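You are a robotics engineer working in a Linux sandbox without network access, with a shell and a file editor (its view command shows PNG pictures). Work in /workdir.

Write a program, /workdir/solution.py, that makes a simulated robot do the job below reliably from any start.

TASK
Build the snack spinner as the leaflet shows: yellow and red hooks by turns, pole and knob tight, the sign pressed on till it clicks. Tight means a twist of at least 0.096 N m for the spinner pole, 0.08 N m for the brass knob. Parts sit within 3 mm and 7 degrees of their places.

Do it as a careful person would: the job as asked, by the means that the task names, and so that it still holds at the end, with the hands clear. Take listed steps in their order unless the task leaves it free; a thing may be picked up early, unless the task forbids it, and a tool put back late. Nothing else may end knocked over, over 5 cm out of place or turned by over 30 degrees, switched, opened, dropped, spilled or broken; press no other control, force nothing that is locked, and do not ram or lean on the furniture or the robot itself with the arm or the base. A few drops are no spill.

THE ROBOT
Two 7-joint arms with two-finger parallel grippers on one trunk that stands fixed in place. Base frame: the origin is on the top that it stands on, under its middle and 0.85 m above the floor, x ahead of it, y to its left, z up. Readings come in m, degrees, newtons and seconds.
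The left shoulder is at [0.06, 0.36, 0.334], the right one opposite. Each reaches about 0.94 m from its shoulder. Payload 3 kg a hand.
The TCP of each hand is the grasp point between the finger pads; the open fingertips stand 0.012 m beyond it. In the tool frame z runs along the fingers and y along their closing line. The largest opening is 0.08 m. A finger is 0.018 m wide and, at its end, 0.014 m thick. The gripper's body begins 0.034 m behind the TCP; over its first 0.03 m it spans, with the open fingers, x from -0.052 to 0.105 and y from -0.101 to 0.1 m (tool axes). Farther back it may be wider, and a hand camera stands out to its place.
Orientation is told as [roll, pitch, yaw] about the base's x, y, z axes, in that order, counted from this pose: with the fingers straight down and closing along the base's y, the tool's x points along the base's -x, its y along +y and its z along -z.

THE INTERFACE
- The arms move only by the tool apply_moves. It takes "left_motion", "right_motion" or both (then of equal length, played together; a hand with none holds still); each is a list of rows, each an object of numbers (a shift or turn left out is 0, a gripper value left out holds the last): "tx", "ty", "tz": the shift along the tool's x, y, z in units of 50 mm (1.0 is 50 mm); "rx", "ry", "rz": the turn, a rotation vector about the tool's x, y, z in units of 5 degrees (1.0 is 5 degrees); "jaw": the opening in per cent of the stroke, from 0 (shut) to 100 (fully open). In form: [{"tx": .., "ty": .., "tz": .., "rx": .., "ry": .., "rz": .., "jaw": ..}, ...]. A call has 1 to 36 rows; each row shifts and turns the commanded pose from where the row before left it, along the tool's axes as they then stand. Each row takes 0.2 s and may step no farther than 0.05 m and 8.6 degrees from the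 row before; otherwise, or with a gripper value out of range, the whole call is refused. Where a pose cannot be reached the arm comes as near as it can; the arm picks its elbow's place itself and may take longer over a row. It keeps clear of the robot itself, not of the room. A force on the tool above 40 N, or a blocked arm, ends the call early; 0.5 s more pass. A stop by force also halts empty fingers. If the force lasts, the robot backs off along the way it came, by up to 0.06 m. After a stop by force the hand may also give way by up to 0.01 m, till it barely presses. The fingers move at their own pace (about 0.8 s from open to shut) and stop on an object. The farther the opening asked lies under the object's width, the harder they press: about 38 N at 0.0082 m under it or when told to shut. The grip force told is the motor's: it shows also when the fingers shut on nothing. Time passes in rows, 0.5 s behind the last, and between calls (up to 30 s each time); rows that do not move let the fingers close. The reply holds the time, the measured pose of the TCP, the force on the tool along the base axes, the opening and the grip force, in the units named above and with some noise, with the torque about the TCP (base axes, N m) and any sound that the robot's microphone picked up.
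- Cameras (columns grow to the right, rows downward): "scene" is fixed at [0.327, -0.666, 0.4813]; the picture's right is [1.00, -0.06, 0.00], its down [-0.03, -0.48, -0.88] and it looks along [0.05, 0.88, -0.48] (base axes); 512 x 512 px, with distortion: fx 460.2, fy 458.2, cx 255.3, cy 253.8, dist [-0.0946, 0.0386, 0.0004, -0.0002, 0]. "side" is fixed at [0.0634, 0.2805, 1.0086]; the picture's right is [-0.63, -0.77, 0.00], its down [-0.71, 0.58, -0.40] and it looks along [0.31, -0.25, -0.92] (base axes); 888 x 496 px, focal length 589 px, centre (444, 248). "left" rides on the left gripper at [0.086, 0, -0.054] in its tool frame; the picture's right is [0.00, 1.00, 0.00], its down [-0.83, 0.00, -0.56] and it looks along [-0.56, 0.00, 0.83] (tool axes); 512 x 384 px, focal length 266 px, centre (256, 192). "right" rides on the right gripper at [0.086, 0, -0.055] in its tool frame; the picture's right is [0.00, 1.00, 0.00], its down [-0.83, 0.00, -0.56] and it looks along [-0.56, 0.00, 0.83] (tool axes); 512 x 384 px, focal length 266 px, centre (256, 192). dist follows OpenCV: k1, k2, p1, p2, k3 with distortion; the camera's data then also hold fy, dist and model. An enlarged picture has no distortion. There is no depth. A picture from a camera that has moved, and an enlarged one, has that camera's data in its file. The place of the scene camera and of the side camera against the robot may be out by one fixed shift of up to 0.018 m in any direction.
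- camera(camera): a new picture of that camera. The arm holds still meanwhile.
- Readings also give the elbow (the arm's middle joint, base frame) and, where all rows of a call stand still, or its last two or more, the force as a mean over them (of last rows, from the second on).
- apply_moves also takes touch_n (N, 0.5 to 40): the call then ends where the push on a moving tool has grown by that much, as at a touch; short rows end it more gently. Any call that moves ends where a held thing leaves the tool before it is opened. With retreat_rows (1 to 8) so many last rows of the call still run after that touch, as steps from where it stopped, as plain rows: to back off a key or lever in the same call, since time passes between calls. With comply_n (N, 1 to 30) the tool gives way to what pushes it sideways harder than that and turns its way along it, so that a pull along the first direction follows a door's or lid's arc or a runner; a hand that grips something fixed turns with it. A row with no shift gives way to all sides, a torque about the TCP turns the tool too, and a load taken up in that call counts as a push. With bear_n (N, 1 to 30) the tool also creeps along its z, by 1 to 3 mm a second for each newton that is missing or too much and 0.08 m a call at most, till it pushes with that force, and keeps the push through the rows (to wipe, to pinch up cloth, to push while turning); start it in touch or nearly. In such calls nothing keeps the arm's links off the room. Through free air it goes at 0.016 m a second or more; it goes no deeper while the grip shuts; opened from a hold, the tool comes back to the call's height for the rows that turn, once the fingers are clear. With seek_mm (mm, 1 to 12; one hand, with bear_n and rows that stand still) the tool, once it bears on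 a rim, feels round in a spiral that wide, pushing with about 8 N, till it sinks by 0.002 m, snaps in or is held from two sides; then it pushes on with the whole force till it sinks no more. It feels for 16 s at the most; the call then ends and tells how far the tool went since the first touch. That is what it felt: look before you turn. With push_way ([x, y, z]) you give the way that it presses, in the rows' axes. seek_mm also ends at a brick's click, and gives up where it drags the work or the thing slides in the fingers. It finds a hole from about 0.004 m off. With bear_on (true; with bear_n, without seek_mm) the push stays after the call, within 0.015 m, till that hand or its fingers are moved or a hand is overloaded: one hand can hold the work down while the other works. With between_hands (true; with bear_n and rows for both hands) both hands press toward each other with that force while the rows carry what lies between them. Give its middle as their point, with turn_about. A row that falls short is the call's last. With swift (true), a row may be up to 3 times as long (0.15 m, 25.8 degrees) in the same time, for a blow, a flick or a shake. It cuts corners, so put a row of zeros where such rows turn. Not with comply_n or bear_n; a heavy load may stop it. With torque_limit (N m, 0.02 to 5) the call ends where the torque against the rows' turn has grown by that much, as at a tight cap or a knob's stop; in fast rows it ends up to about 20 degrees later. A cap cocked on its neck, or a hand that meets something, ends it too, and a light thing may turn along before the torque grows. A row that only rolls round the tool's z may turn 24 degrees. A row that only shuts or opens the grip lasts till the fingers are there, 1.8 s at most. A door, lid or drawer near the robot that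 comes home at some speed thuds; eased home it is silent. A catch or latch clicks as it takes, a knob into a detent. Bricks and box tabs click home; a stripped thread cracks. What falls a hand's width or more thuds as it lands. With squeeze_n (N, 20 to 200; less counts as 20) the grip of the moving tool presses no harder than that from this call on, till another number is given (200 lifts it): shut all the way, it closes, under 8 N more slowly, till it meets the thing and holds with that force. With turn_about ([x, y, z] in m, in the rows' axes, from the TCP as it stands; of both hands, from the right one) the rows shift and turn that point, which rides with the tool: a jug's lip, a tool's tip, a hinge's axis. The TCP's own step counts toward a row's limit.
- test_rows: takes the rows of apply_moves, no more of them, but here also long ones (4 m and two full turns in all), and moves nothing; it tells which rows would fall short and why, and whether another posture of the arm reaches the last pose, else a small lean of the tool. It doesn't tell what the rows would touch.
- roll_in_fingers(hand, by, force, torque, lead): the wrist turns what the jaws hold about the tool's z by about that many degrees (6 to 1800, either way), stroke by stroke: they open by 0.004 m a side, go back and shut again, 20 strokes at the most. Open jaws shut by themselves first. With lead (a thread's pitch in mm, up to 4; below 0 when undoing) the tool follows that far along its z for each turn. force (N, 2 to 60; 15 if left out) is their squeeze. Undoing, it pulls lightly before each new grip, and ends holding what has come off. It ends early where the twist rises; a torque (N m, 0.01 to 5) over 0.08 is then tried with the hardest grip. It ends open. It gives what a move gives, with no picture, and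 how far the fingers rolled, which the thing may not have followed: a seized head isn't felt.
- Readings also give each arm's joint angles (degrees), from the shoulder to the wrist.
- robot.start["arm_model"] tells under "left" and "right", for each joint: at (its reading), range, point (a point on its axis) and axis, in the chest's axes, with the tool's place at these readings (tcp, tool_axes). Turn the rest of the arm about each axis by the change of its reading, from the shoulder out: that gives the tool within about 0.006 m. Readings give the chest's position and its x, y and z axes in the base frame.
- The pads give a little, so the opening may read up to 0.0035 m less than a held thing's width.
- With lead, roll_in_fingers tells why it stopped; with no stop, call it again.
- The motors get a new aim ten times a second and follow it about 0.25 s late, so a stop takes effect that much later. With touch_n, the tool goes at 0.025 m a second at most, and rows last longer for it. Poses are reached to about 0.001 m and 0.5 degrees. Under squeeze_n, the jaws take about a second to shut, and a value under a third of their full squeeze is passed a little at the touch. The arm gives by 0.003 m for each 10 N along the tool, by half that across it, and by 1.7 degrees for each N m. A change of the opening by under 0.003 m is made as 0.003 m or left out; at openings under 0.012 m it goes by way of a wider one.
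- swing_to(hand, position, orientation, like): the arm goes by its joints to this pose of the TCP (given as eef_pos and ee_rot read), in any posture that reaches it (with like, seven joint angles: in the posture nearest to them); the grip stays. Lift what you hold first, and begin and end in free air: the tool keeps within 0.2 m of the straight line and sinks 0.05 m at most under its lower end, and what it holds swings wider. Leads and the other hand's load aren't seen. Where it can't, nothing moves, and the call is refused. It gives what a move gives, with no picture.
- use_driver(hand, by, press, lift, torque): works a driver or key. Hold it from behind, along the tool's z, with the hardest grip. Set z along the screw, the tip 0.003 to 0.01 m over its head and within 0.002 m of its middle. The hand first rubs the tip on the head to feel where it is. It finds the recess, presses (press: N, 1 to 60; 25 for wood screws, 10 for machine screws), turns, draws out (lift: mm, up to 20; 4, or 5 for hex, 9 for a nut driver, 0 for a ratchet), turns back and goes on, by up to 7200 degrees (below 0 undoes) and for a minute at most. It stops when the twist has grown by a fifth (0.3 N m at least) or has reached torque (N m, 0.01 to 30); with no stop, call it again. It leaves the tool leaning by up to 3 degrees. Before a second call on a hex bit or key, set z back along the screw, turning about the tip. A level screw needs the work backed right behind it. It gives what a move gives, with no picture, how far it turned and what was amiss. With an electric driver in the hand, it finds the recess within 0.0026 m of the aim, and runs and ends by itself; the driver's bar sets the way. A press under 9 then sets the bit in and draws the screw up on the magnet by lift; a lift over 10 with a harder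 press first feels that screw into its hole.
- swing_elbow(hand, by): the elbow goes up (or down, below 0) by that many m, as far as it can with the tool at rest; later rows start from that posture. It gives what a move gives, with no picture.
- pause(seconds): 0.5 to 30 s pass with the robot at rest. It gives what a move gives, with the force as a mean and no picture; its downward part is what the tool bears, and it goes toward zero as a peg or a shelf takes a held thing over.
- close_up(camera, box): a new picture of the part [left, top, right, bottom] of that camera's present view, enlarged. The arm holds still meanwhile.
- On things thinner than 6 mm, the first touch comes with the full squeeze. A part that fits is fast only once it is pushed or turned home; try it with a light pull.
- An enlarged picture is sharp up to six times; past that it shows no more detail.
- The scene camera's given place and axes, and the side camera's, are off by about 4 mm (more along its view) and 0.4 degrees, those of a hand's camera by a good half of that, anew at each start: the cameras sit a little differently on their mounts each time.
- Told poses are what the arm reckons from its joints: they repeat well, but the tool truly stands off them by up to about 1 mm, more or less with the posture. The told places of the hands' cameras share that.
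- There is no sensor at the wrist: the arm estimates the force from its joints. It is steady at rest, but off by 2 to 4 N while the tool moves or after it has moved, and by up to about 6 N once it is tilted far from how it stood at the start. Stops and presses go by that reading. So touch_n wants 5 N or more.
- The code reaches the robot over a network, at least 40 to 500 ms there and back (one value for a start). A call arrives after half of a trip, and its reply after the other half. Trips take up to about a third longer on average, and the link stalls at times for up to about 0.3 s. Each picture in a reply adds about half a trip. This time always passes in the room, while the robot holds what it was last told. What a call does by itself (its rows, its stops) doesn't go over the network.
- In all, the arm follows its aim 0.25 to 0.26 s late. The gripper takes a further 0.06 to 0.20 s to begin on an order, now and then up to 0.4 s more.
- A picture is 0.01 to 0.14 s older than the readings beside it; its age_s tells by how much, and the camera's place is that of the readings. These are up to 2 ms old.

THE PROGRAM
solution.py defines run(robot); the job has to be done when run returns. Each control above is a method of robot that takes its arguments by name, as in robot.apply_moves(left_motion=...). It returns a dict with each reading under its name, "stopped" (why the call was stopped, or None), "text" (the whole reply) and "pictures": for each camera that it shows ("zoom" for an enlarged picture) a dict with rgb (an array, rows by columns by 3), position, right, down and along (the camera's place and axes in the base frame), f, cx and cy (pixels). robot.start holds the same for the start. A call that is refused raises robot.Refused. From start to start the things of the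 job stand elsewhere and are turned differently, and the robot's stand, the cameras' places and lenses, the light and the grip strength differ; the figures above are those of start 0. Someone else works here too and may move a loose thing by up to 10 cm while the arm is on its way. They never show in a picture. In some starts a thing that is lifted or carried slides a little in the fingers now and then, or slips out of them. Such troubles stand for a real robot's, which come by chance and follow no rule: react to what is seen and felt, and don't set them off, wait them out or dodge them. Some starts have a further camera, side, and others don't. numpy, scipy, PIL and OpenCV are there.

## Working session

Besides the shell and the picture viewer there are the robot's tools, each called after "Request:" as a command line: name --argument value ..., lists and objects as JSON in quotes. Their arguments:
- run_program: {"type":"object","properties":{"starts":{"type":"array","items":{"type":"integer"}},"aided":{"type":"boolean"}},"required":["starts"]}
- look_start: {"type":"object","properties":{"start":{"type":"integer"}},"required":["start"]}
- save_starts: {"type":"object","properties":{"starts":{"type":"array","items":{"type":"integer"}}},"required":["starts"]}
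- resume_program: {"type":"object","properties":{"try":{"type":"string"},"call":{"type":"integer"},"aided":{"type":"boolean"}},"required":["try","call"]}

Start 0 reads:
time_s: 0.0
left_eef_pos: [0.3949, 0.543, 0.2875]
left_ee_rot: [0.0, 0.0, 0.1]
left_ft_force: [0.0, 0.0, 0.0]
left_torque: [0.0, 0.0, 0.0]
left_width: 0.08
left_grip_force: 0.1
left_joint angles: [-30.9, -26.1, 2.2, 152.2, 1.3, 53.9, -29.6]
left_elbow: [0.006, 0.3239, 0.654]
right_eef_pos: [0.6376, -0.0152, 0.3208]
right_ee_rot: [0.0, 0.0, 0.0]
right_ft_force: [0.0, 0.0, 0.0]
right_torque: [0.0, 0.0, 0.0]
right_width: 0.08
right_grip_force: 0.1
right_joint angles: [26.7, 22.7, 5.0, 89.2, -2.1, 68.3, 32.0]
right_elbow: [0.234, -0.265, 0.594]
chest position: [-0.0, 0.0001, 0.334]
chest axes: [[1.0, 0.0, 0.0], [0.0, 1.0, 0.0], [0.0, 0.0, 1.0]]
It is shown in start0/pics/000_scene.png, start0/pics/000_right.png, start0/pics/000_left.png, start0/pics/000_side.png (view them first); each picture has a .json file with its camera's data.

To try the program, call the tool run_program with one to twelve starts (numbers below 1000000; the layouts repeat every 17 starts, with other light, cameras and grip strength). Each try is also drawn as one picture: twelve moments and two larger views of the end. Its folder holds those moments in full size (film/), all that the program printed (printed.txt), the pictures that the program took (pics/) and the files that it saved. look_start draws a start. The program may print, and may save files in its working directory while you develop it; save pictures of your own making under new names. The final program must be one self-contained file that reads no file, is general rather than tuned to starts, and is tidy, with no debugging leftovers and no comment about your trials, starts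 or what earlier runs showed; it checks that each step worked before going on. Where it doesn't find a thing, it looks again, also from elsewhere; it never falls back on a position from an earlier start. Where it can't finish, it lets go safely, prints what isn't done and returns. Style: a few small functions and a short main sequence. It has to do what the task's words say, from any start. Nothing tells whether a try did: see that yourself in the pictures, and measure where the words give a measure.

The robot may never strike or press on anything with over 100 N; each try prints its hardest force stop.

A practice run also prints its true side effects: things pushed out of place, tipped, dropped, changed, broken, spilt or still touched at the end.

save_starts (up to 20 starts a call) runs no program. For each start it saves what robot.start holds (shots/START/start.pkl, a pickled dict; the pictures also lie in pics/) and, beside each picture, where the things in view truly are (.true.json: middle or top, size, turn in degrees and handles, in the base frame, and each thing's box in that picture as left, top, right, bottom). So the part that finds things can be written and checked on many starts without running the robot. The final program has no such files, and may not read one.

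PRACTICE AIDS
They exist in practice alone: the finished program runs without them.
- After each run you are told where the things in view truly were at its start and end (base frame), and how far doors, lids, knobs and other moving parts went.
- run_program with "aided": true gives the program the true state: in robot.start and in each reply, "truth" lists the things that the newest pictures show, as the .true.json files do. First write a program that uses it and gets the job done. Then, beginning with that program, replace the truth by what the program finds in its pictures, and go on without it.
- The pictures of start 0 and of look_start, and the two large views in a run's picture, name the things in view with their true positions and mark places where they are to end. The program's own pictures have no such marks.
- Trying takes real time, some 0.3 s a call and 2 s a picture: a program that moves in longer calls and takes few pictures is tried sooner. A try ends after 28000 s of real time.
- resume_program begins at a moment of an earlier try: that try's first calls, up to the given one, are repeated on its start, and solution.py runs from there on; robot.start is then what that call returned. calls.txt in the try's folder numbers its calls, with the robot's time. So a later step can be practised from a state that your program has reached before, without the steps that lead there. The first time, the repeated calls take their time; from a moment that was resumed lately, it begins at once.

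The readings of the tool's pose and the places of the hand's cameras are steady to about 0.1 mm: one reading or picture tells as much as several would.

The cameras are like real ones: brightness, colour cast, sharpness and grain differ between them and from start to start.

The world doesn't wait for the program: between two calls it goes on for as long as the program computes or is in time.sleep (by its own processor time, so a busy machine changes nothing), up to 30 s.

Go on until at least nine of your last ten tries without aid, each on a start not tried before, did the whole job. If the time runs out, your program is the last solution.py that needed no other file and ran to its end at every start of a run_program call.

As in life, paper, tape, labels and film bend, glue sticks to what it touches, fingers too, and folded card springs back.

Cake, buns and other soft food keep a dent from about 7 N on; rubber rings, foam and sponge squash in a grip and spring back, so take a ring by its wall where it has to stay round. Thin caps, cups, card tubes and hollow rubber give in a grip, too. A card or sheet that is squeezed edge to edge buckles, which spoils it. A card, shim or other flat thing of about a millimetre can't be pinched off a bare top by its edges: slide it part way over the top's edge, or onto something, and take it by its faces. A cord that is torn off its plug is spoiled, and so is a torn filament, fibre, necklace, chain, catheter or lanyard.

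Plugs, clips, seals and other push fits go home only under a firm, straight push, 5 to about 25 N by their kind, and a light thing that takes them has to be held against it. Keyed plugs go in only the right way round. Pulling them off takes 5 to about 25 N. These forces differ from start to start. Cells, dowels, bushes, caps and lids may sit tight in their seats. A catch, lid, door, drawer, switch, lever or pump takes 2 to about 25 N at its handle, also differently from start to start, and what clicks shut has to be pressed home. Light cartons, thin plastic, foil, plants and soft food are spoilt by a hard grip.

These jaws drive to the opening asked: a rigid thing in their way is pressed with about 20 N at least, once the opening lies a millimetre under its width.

```bash
cd /workdir; ls -laR . | head -50; cat start0/pics/*.json
```

```text
.:
total 16
drwxr-xr-x  4 agent agent 4096 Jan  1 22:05 .
drwxr-xr-x 22 root  root  4096 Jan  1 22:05 ..
drwxr-xr-x  2 agent agent 4096 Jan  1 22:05 pics
drwxr-xr-x  3 agent agent 4096 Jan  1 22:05 start0

./pics:
total 8
drwxr-xr-x 2 agent agent 4096 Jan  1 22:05 .
drwxr-xr-x 4 agent agent 4096 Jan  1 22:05 ..

./start0:
total 12
drwxr-xr-x 3 agent agent 4096 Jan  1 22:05 .
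drwxr-xr-x 4 agent agent 4096 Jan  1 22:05 ..
drwxr-xr-x 2 agent agent 4096 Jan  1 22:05 pics

./start0/pics:
total 1552
drwxr-xr-x 2 agent agent   4096 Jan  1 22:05 .
drwxr-xr-x 3 agent agent   4096 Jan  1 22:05 ..
-rw-r--r-- 1 agent agent    191 Jan  1  1970 000_left.json
-rw-r--r-- 1 agent agent 299356 Jan  1  1970 000_left.png
-rw-r--r-- 1 agent agent    194 Jan  1  1970 000_right.json
-rw-r--r-- 1 agent agent 239210 Jan  1  1970 000_right.png
-rw-r--r-- 1 agent agent    276 Jan  1  1970 000_scene.json
-rw-r--r-- 1 agent agent 417693 Jan  1  1970 000_scene.png
-rw-r--r-- 1 agent agent    199 Jan  1  1970 000_side.json
-rw-r--r-- 1 agent agent 600457 Jan  1  1970 000_side.png
{"position": [0.3089, 0.5418, 0.3413], "right": [-0.0001, 1.0, -0.0], "down": [0.8274, 0.0001, 0.5617], "along": [0.5617, -0.0, -0.8274], "f": 266.0, "cx": 256.0, "cy": 192.0, "age_s": 0.029}{"position": [0.5526, -0.0163, 0.3752], "right": [0.0006, 1.0, 0.0], "down": [0.8278, -0.0005, 0.5609], "along": [0.5609, -0.0003, -0.8278], "f": 266.0, "cx": 256.0, "cy": 192.0, "age_s": 0.044}{"position": [0.327, -0.666, 0.4813], "right": [0.9983, -0.0583, 0.0], "down": [-0.0278, -0.4758, -0.8791], "along": [0.0512, 0.8776, -0.4766], "f": 460.2, "cx": 255.3, "cy": 253.8, "fy": 458.2, "dist": [-0.0946, 0.0386, 0.0004, -0.0002, 0], "model": "radial", "age_s": 0.052}{"position": [0.0634, 0.2805, 1.0086], "right": [-0.6335, -0.7737, 0.0], "down": [-0.7085, 0.5801, -0.4018], "along": [0.3108, -0.2545, -0.9157], "f": 589.1, "cx": 444.0, "cy": 248.0, "age_s": 0.038}
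```

View /workdir/start0/pics/000_scene.png

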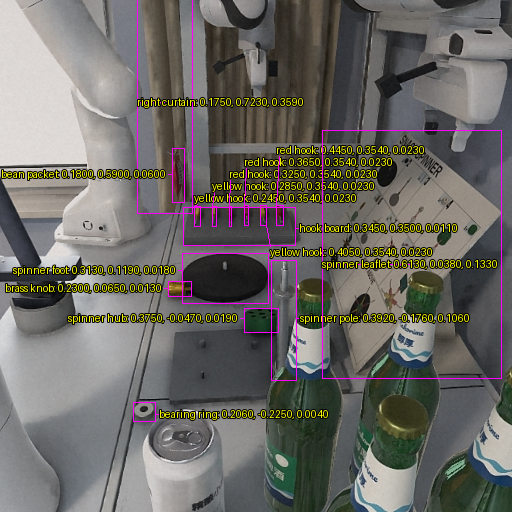

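View /workdir/start0/pics/000_right.png

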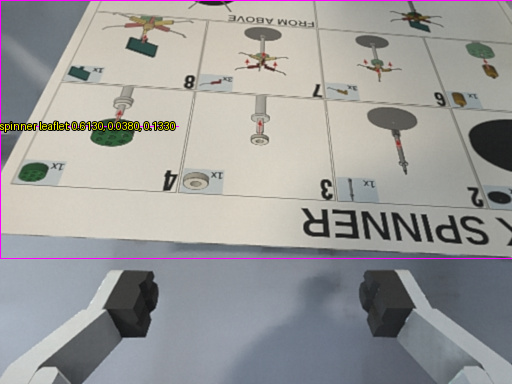

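View /workdir/start0/pics/000_left.png

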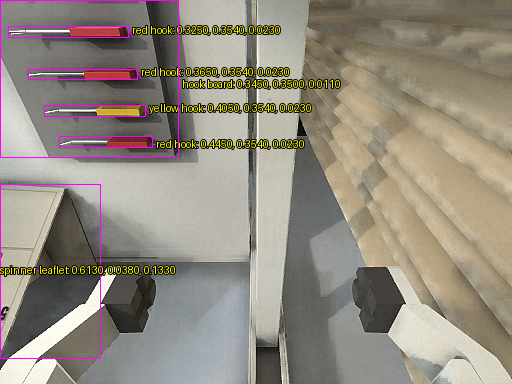

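View /workdir/start0/pics/000_side.png

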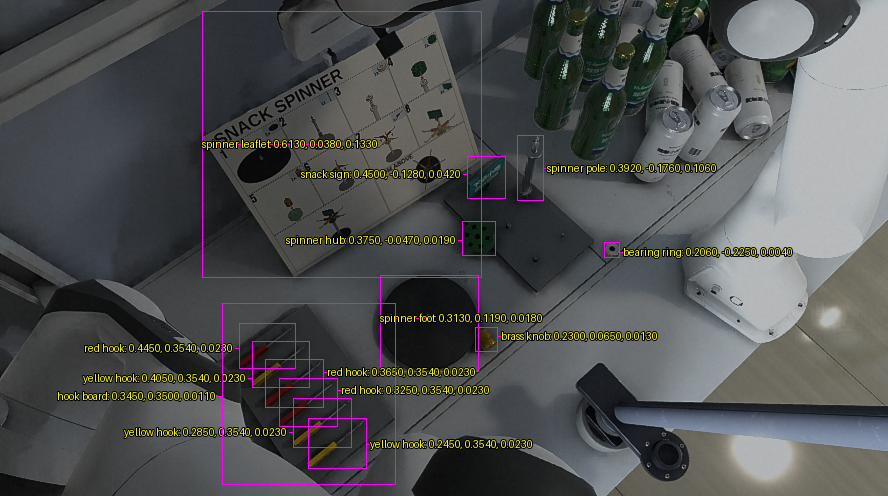

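Request:
save_starts --starts '[0,1,2,3,4,5,6,7,8,9,10,11,12,13,14,15,16]'

```text
shots/0: start.pkl, pics/000_scene.true.json, pics/000_right.true.json, pics/000_left.true.json, pics/000_side.true.json
shots/1: start.pkl, pics/000_scene.true.json, pics/000_right.true.json, pics/000_left.true.json, pics/000_side.true.json
shots/2: start.pkl, pics/000_scene.true.json, pics/000_right.true.json, pics/000_left.true.json, pics/000_side.true.json
shots/3: start.pkl, pics/000_scene.true.json, pics/000_right.true.json, pics/000_left.true.json, pics/000_side.true.json
shots/4: start.pkl, pics/000_scene.true.json, pics/000_right.true.json, pics/000_left.true.json, pics/000_side.true.json
shots/5: start.pkl, pics/000_scene.true.json, pics/000_right.true.json, pics/000_left.true.json, pics/000_side.true.json
shots/6: start.pkl, pics/000_scene.true.json, pics/000_right.true.json, pics/000_left.true.json, pics/000_side.true.json
shots/7: start.pkl, pics/000_scene.true.json, pics/000_right.true.json, pics/000_left.true.json, pics/000_side.true.json
shots/8: start.pkl, pics/000_scene.true.json, pics/000_right.true.json, pics/000_left.true.json, pics/000_side.true.json
shots/9: start.pkl, pics/000_scene.true.json, pics/000_right.true.json, pics/000_left.true.json, pics/000_side.true.json
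shots/10: start.pkl, pics/000_scene.true.json, pics/000_right.true.json, pics/000_left.true.json, pics/000_side.true.json
shots/11: start.pkl, pics/000_scene.true.json, pics/000_right.true.json, pics/000_left.true.json, pics/000_side.true.json
shots/12: start.pkl, pics/000_scene.true.json, pics/000_right.true.json, pics/000_left.true.json, pics/000_side.true.json
shots/13: start.pkl, pics/000_scene.true.json, pics/000_right.true.json, pics/000_left.true.json, pics/000_side.true.json
shots/14: start.pkl, pics/000_scene.true.json, pics/000_right.true.json, pics/000_left.true.json, pics/000_side.true.json
shots/15: start.pkl, pics/000_scene.true.json, pics/000_right.true.json, pics/000_left.true.json, pics/000_side.true.json
shots/16: start.pkl, pics/000_scene.true.json, pics/000_right.true.json, pics/000_left.true.json, pics/000_side.true.json
```

```bash
cd /workdir; ls -R shots | head -40; cat shots/0/pics/*.true.json; nproc; free -g; python3 -c "import cv2,scipy,numpy,sys;print(cv2.__version__,scipy.__version__,numpy.__version__,sys.version)"; pip list 2>/dev/null
```

```text
shots:
0
1
10
11
12
13
14
15
16
2
3
4
5
6
7
8
9

shots/0:
pics
start.pkl

shots/0/pics:
000_left.json
000_left.png
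000_left.true.json
000_right.json
000_right.png
000_right.true.json
000_scene.json
000_scene.png
000_scene.true.json
000_side.json
000_side.png
000_side.true.json

shots/1:
pics
start.pkl
{"time_s": 0.0, "things": [{"name": "spinner foot", "centre": [0.313, 0.119, 0.018], "size": [0.17, 0.17, 0.036], "yaw": -63.0, "tilt": 0, "foot_top_z": [0.0, 0.036]}, {"name": "bearing ring", "centre": [0.206, -0.225, 0.004], "size": [0.026, 0.025, 0.008], "yaw": 179.0, "tilt": 0, "foot_top_z": [0.0, 0.008]}, {"name": "spinner hub", "centre": [0.375, -0.047, 0.019], "size": [0.058, 0.058, 0.022], "yaw": -82.0, "tilt": 17, "foot_top_z": [-0.001, 0.038]}, {"name": "yellow hook", "centre": [0.245, 0.354, 0.023], "size": [0.109, 0.008, 0.034], "yaw": -90.0, "tilt": 0, "foot_top_z": [0.006, 0.04]}, {"name": "yellow hook", "centre": [0.285, 0.354, 0.023], "size": [0.109, 0.008, 0.034], "yaw": -90.0, "tilt": 0, "foot_top_z": [0.006, 0.04]}, {"name": "red hook", "centre": [0.325, 0.354, 0.023], "size": [0.109, 0.008, 0.034], "yaw": -90.0, "tilt": 0, "foot_top_z": [0.006, 0.04], "box": [8, 26, 128, 37]}, {"name": "red hook", "centre": [0.365, 0.354, 0.023], "size": [0.109, 0.008, 0.034], "yaw": -90.0, "tilt": 0, "foot_top_z": [0.006, 0.04], "box": [28, 69, 137, 79]}, {"name": "yellow hook", "centre": [0.405, 0.354, 0.023], "size": [0.109, 0.008, 0.034], "yaw": -90.0, "tilt": 0, "foot_top_z": [0.006, 0.04], "box": [44, 105, 145, 116]}, {"name": "red hook", "centre": [0.445, 0.354, 0.023], "size": [0.109, 0.008, 0.034], "yaw": -90.0, "tilt": 0, "foot_top_z": [0.006, 0.04], "box": [59, 136, 152, 147]}, {"name": "spinner pole", "centre": [0.392, -0.176, 0.106], "size": [0.028, 0.028, 0.192], "yaw": -88.0, "tilt": 0, "foot_top_z": [0.01, 0.202]}, {"name": "brass knob", "centre": [0.23, 0.065, 0.013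], "size": [0.026, 0.026, 0.041], "yaw": 87.0, "tilt": 91, "foot_top_z": [-0.005, 0.031]}, {"name": "snack sign", "centre": [0.45, -0.128, 0.042], "size": [0.088, 0.015, 0.064], "yaw": -88.0, "tilt": 0, "foot_top_z": [0.01, 0.074]}, {"name": "spinner leaflet", "centre": [0.613, 0.038, 0.133], "size": [0.42, 0.193, 0.265], "yaw": -94.0, "tilt": 0, "foot_top_z": [0.0, 0.265], "box": [0, 184, 100, 358]}, {"name": "right curtain", "centre": [0.175, 0.723, 0.359], "handles": [[0.112, 0.723, 0.43]], "moves": "slides", "axis": [1.0, 0.0, 0.0], "now": 0.6446, "shut_open": [0.0, 0.806]}, {"name": "bean packet", "centre": [0.18, 0.59, 0.06], "size": [0.1, 0.029, 0.135], "yaw": -90.0, "tilt": 0, "foot_top_z": [-0.007, 0.128]}, {"name": "hook board", "centre": [0.345, 0.35, 0.011], "size": [0.17, 0.25, 0.021], "yaw": -90.0, "tilt": 0, "foot_top_z": [0.0, 0.021], "box": [0, 0, 178, 157]}]}{"time_s": 0.0, "things": [{"name": "spinner foot", "centre": [0.313, 0.119, 0.018], "size": [0.17, 0.17, 0.036], "yaw": -63.0, "tilt": 0, "foot_top_z": [0.0, 0.036]}, {"name": "bearing ring", "centre": [0.206, -0.225, 0.004], "size": [0.026, 0.025, 0.008], "yaw": 179.0, "tilt": 0, "foot_top_z": [0.0, 0.008]}, {"name": "spinner hub", "centre": [0.375, -0.047, 0.019], "size": [0.058, 0.058, 0.022], "yaw": -82.0, "tilt": 17, "foot_top_z": [-0.001, 0.038]}, {"name": "yellow hook", "centre": [0.245, 0.354, 0.023], "size": [0.109, 0.008, 0.034], "yaw": -90.0, "tilt": 0, "foot_top_z": [0.006, 0.04]}, {"name": "yellow hook", "centre": [0.285, 0.354, 0.023], "size": [0.109, 0.008, 0.034], "yaw": -90.0, "tilt": 0, "foot_top_z": [0.006, 0.04]}, {"name": "red hook", "centre": [0.325, 0.354, 0.023], "size": [0.109, 0.008, 0.034], "yaw": -90.0, "tilt": 0, "foot_top_z": [0.006, 0.04]}, {"name": "red hook", "centre":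 [0.365, 0.354, 0.023], "size": [0.109, 0.008, 0.034], "yaw": -90.0, "tilt": 0, "foot_top_z": [0.006, 0.04]}, {"name": "yellow hook", "centre": [0.405, 0.354, 0.023], "size": [0.109, 0.008, 0.034], "yaw": -90.0, "tilt": 0, "foot_top_z": [0.006, 0.04]}, {"name": "red hook", "centre": [0.445, 0.354, 0.023], "size": [0.109, 0.008, 0.034], "yaw": -90.0, "tilt": 0, "foot_top_z": [0.006, 0.04]}, {"name": "spinner pole", "centre": [0.392, -0.176, 0.106], "size": [0.028, 0.028, 0.192], "yaw": -88.0, "tilt": 0, "foot_top_z": [0.01, 0.202]}, {"name": "brass knob", "centre": [0.23, 0.065, 0.013], "size": [0.026, 0.026, 0.041], "yaw": 87.0, "tilt": 91, "foot_top_z": [-0.005, 0.031]}, {"name": "snack sign", "centre": [0.45, -0.128, 0.042], "size": [0.088, 0.015, 0.064], "yaw": -88.0, "tilt": 0, "foot_top_z": [0.01, 0.074]}, {"name": "spinner leaflet", "centre": [0.613, 0.038, 0.133], "size": [0.42, 0.193, 0.265], "yaw": -94.0, "tilt": 0, "foot_top_z": [0.0, 0.265], "box": [0, 0, 512, 258]}, {"name": "right curtain", "centre": [0.175, 0.723, 0.359], "handles": [[0.112, 0.723, 0.43]], "moves": "slides", "axis": [1.0, 0.0, 0.0], "now": 0.6446, "shut_open": [0.0, 0.806]}, {"name": "bean packet", "centre": [0.18, 0.59, 0.06], "size": [0.1, 0.029, 0.135], "yaw": -90.0, "tilt": 0, "foot_top_z": [-0.007, 0.128]}, {"name": "hook board", "centre": [0.345, 0.35, 0.011], "size": [0.17, 0.25, 0.021], "yaw": -90.0, "tilt": 0, "foot_top_z": [0.0, 0.021]}]}{"time_s": 0.0, "things": [{"name": "spinner foot", "centre": [0.313, 0.119, 0.018], "size": [0.17, 0.17, 0.036], "yaw": -63.0, "tilt": 0, "foot_top_z": [0.0, 0.036], "box": [182, 253, 268, 303]}, {"name": "bearing ring", "centre": [0.206, -0.225, 0.004], "size": [0.026, 0.025, 0.008], "yaw": 179.0, "tilt": 0, "foot_top_z": [0.0, 0.008], "box": [133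, 402, 155, 421]}, {"name": "spinner hub", "centre": [0.375, -0.047, 0.019], "size": [0.058, 0.058, 0.022], "yaw": -82.0, "tilt": 17, "foot_top_z": [-0.001, 0.038], "box": [244, 308, 278, 332]}, {"name": "yellow hook", "centre": [0.245, 0.354, 0.023], "size": [0.109, 0.008, 0.034], "yaw": -90.0, "tilt": 0, "foot_top_z": [0.006, 0.04], "box": [194, 206, 200, 226]}, {"name": "yellow hook", "centre": [0.285, 0.354, 0.023], "size": [0.109, 0.008, 0.034], "yaw": -90.0, "tilt": 0, "foot_top_z": [0.006, 0.04], "box": [212, 206, 216, 226]}, {"name": "red hook", "centre": [0.325, 0.354, 0.023], "size": [0.109, 0.008, 0.034], "yaw": -90.0, "tilt": 0, "foot_top_z": [0.006, 0.04], "box": [229, 206, 231, 226]}, {"name": "red hook", "centre": [0.365, 0.354, 0.023], "size": [0.109, 0.008, 0.034], "yaw": -90.0, "tilt": 0, "foot_top_z": [0.006, 0.04], "box": [244, 205, 248, 225]}, {"name": "yellow hook", "centre": [0.405, 0.354, 0.023], "size": [0.109, 0.008, 0.034], "yaw": -90.0, "tilt": 0, "foot_top_z": [0.006, 0.04], "box": [260, 205, 266, 225]}, {"name": "red hook", "centre": [0.445, 0.354, 0.023], "size": [0.109, 0.008, 0.034], "yaw": -90.0, "tilt": 0, "foot_top_z": [0.006, 0.04], "box": [276, 205, 283, 225]}, {"name": "spinner pole", "centre": [0.392, -0.176, 0.106], "size": [0.028, 0.028, 0.192], "yaw": -88.0, "tilt": 0, "foot_top_z": [0.01, 0.202], "box": [271, 260, 296, 380]}, {"name": "brass knob", "centre": [0.23, 0.065, 0.013], "size": [0.026, 0.026, 0.041], "yaw": 87.0, "tilt": 91, "foot_top_z": [-0.005, 0.031], "box": [168, 281, 191, 296]}, {"name": "snack sign", "centre": [0.45, -0.128, 0.042], "size": [0.088, 0.015, 0.064], "yaw": -88.0, "tilt": 0, "foot_top_z": [0.01, 0.074]}, {"name": "spinner leaflet", "centre": [0.613, 0.038, 0.133], "size": [0.42, 0.193, 0.265], "yaw":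 -94.0, "tilt": 0, "foot_top_z": [0.0, 0.265], "box": [322, 130, 501, 378]}, {"name": "right curtain", "centre": [0.175, 0.723, 0.359], "handles": [[0.112, 0.723, 0.43]], "moves": "slides", "axis": [1.0, 0.0, 0.0], "now": 0.6446, "shut_open": [0.0, 0.806], "box": [137, -11, 192, 213]}, {"name": "bean packet", "centre": [0.18, 0.59, 0.06], "size": [0.1, 0.029, 0.135], "yaw": -90.0, "tilt": 0, "foot_top_z": [-0.007, 0.128], "box": [172, 148, 184, 202]}, {"name": "hook board", "centre": [0.345, 0.35, 0.011], "size": [0.17, 0.25, 0.021], "yaw": -90.0, "tilt": 0, "foot_top_z": [0.0, 0.021], "box": [183, 207, 295, 245]}]}{"time_s": 0.0, "things": [{"name": "spinner foot", "centre": [0.313, 0.119, 0.018], "size": [0.17, 0.17, 0.036], "yaw": -63.0, "tilt": 0, "foot_top_z": [0.0, 0.036], "box": [380, 275, 478, 371]}, {"name": "bearing ring", "centre": [0.206, -0.225, 0.004], "size": [0.026, 0.025, 0.008], "yaw": 179.0, "tilt": 0, "foot_top_z": [0.0, 0.008], "box": [604, 242, 619, 257]}, {"name": "spinner hub", "centre": [0.375, -0.047, 0.019], "size": [0.058, 0.058, 0.022], "yaw": -82.0, "tilt": 17, "foot_top_z": [-0.001, 0.038], "box": [462, 221, 495, 255]}, {"name": "yellow hook", "centre": [0.245, 0.354, 0.023], "size": [0.109, 0.008, 0.034], "yaw": -90.0, "tilt": 0, "foot_top_z": [0.006, 0.04], "box": [308, 418, 366, 468]}, {"name": "yellow hook", "centre": [0.285, 0.354, 0.023], "size": [0.109, 0.008, 0.034], "yaw": -90.0, "tilt": 0, "foot_top_z": [0.006, 0.04], "box": [293, 398, 351, 447]}, {"name": "red hook", "centre": [0.325, 0.354, 0.023], "size": [0.109, 0.008, 0.034], "yaw": -90.0, "tilt": 0, "foot_top_z": [0.006, 0.04], "box": [279, 378, 337, 426]}, {"name": "red hook", "centre": [0.365, 0.354, 0.023], "size": [0.109, 0.008, 0.034], "yaw": -90.0, "tilt": 0, "foot_top_z":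 [0.006, 0.04], "box": [265, 359, 323, 407]}, {"name": "yellow hook", "centre": [0.405, 0.354, 0.023], "size": [0.109, 0.008, 0.034], "yaw": -90.0, "tilt": 0, "foot_top_z": [0.006, 0.04], "box": [252, 341, 309, 387]}, {"name": "red hook", "centre": [0.445, 0.354, 0.023], "size": [0.109, 0.008, 0.034], "yaw": -90.0, "tilt": 0, "foot_top_z": [0.006, 0.04], "box": [239, 323, 295, 368]}, {"name": "spinner pole", "centre": [0.392, -0.176, 0.106], "size": [0.028, 0.028, 0.192], "yaw": -88.0, "tilt": 0, "foot_top_z": [0.01, 0.202], "box": [517, 135, 543, 200]}, {"name": "brass knob", "centre": [0.23, 0.065, 0.013], "size": [0.026, 0.026, 0.041], "yaw": 87.0, "tilt": 91, "foot_top_z": [-0.005, 0.031], "box": [475, 327, 497, 351]}, {"name": "snack sign", "centre": [0.45, -0.128, 0.042], "size": [0.088, 0.015, 0.064], "yaw": -88.0, "tilt": 0, "foot_top_z": [0.01, 0.074], "box": [467, 156, 505, 198]}, {"name": "spinner leaflet", "centre": [0.613, 0.038, 0.133], "size": [0.42, 0.193, 0.265], "yaw": -94.0, "tilt": 0, "foot_top_z": [0.0, 0.265], "box": [202, 11, 481, 277]}, {"name": "right curtain", "centre": [0.175, 0.723, 0.359], "handles": [[0.112, 0.723, 0.43]], "moves": "slides", "axis": [1.0, 0.0, 0.0], "now": 0.6446, "shut_open": [0.0, 0.806]}, {"name": "bean packet", "centre": [0.18, 0.59, 0.06], "size": [0.1, 0.029, 0.135], "yaw": -90.0, "tilt": 0, "foot_top_z": [-0.007, 0.128]}, {"name": "hook board", "centre": [0.345, 0.35, 0.011], "size": [0.17, 0.25, 0.021], "yaw": -90.0, "tilt": 0, "foot_top_z": [0.0, 0.021], "box": [222, 303, 395, 484]}]}2
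               total        used        free      shared  buff/cache   available
Mem:               3           0           3           0           0           3
Swap:              0           0           0
4.12.0 1.16.1 2.3.5 3.13.15 (main, Aug  5 2026, 12:25:43) [GCC 15.3.0]
```

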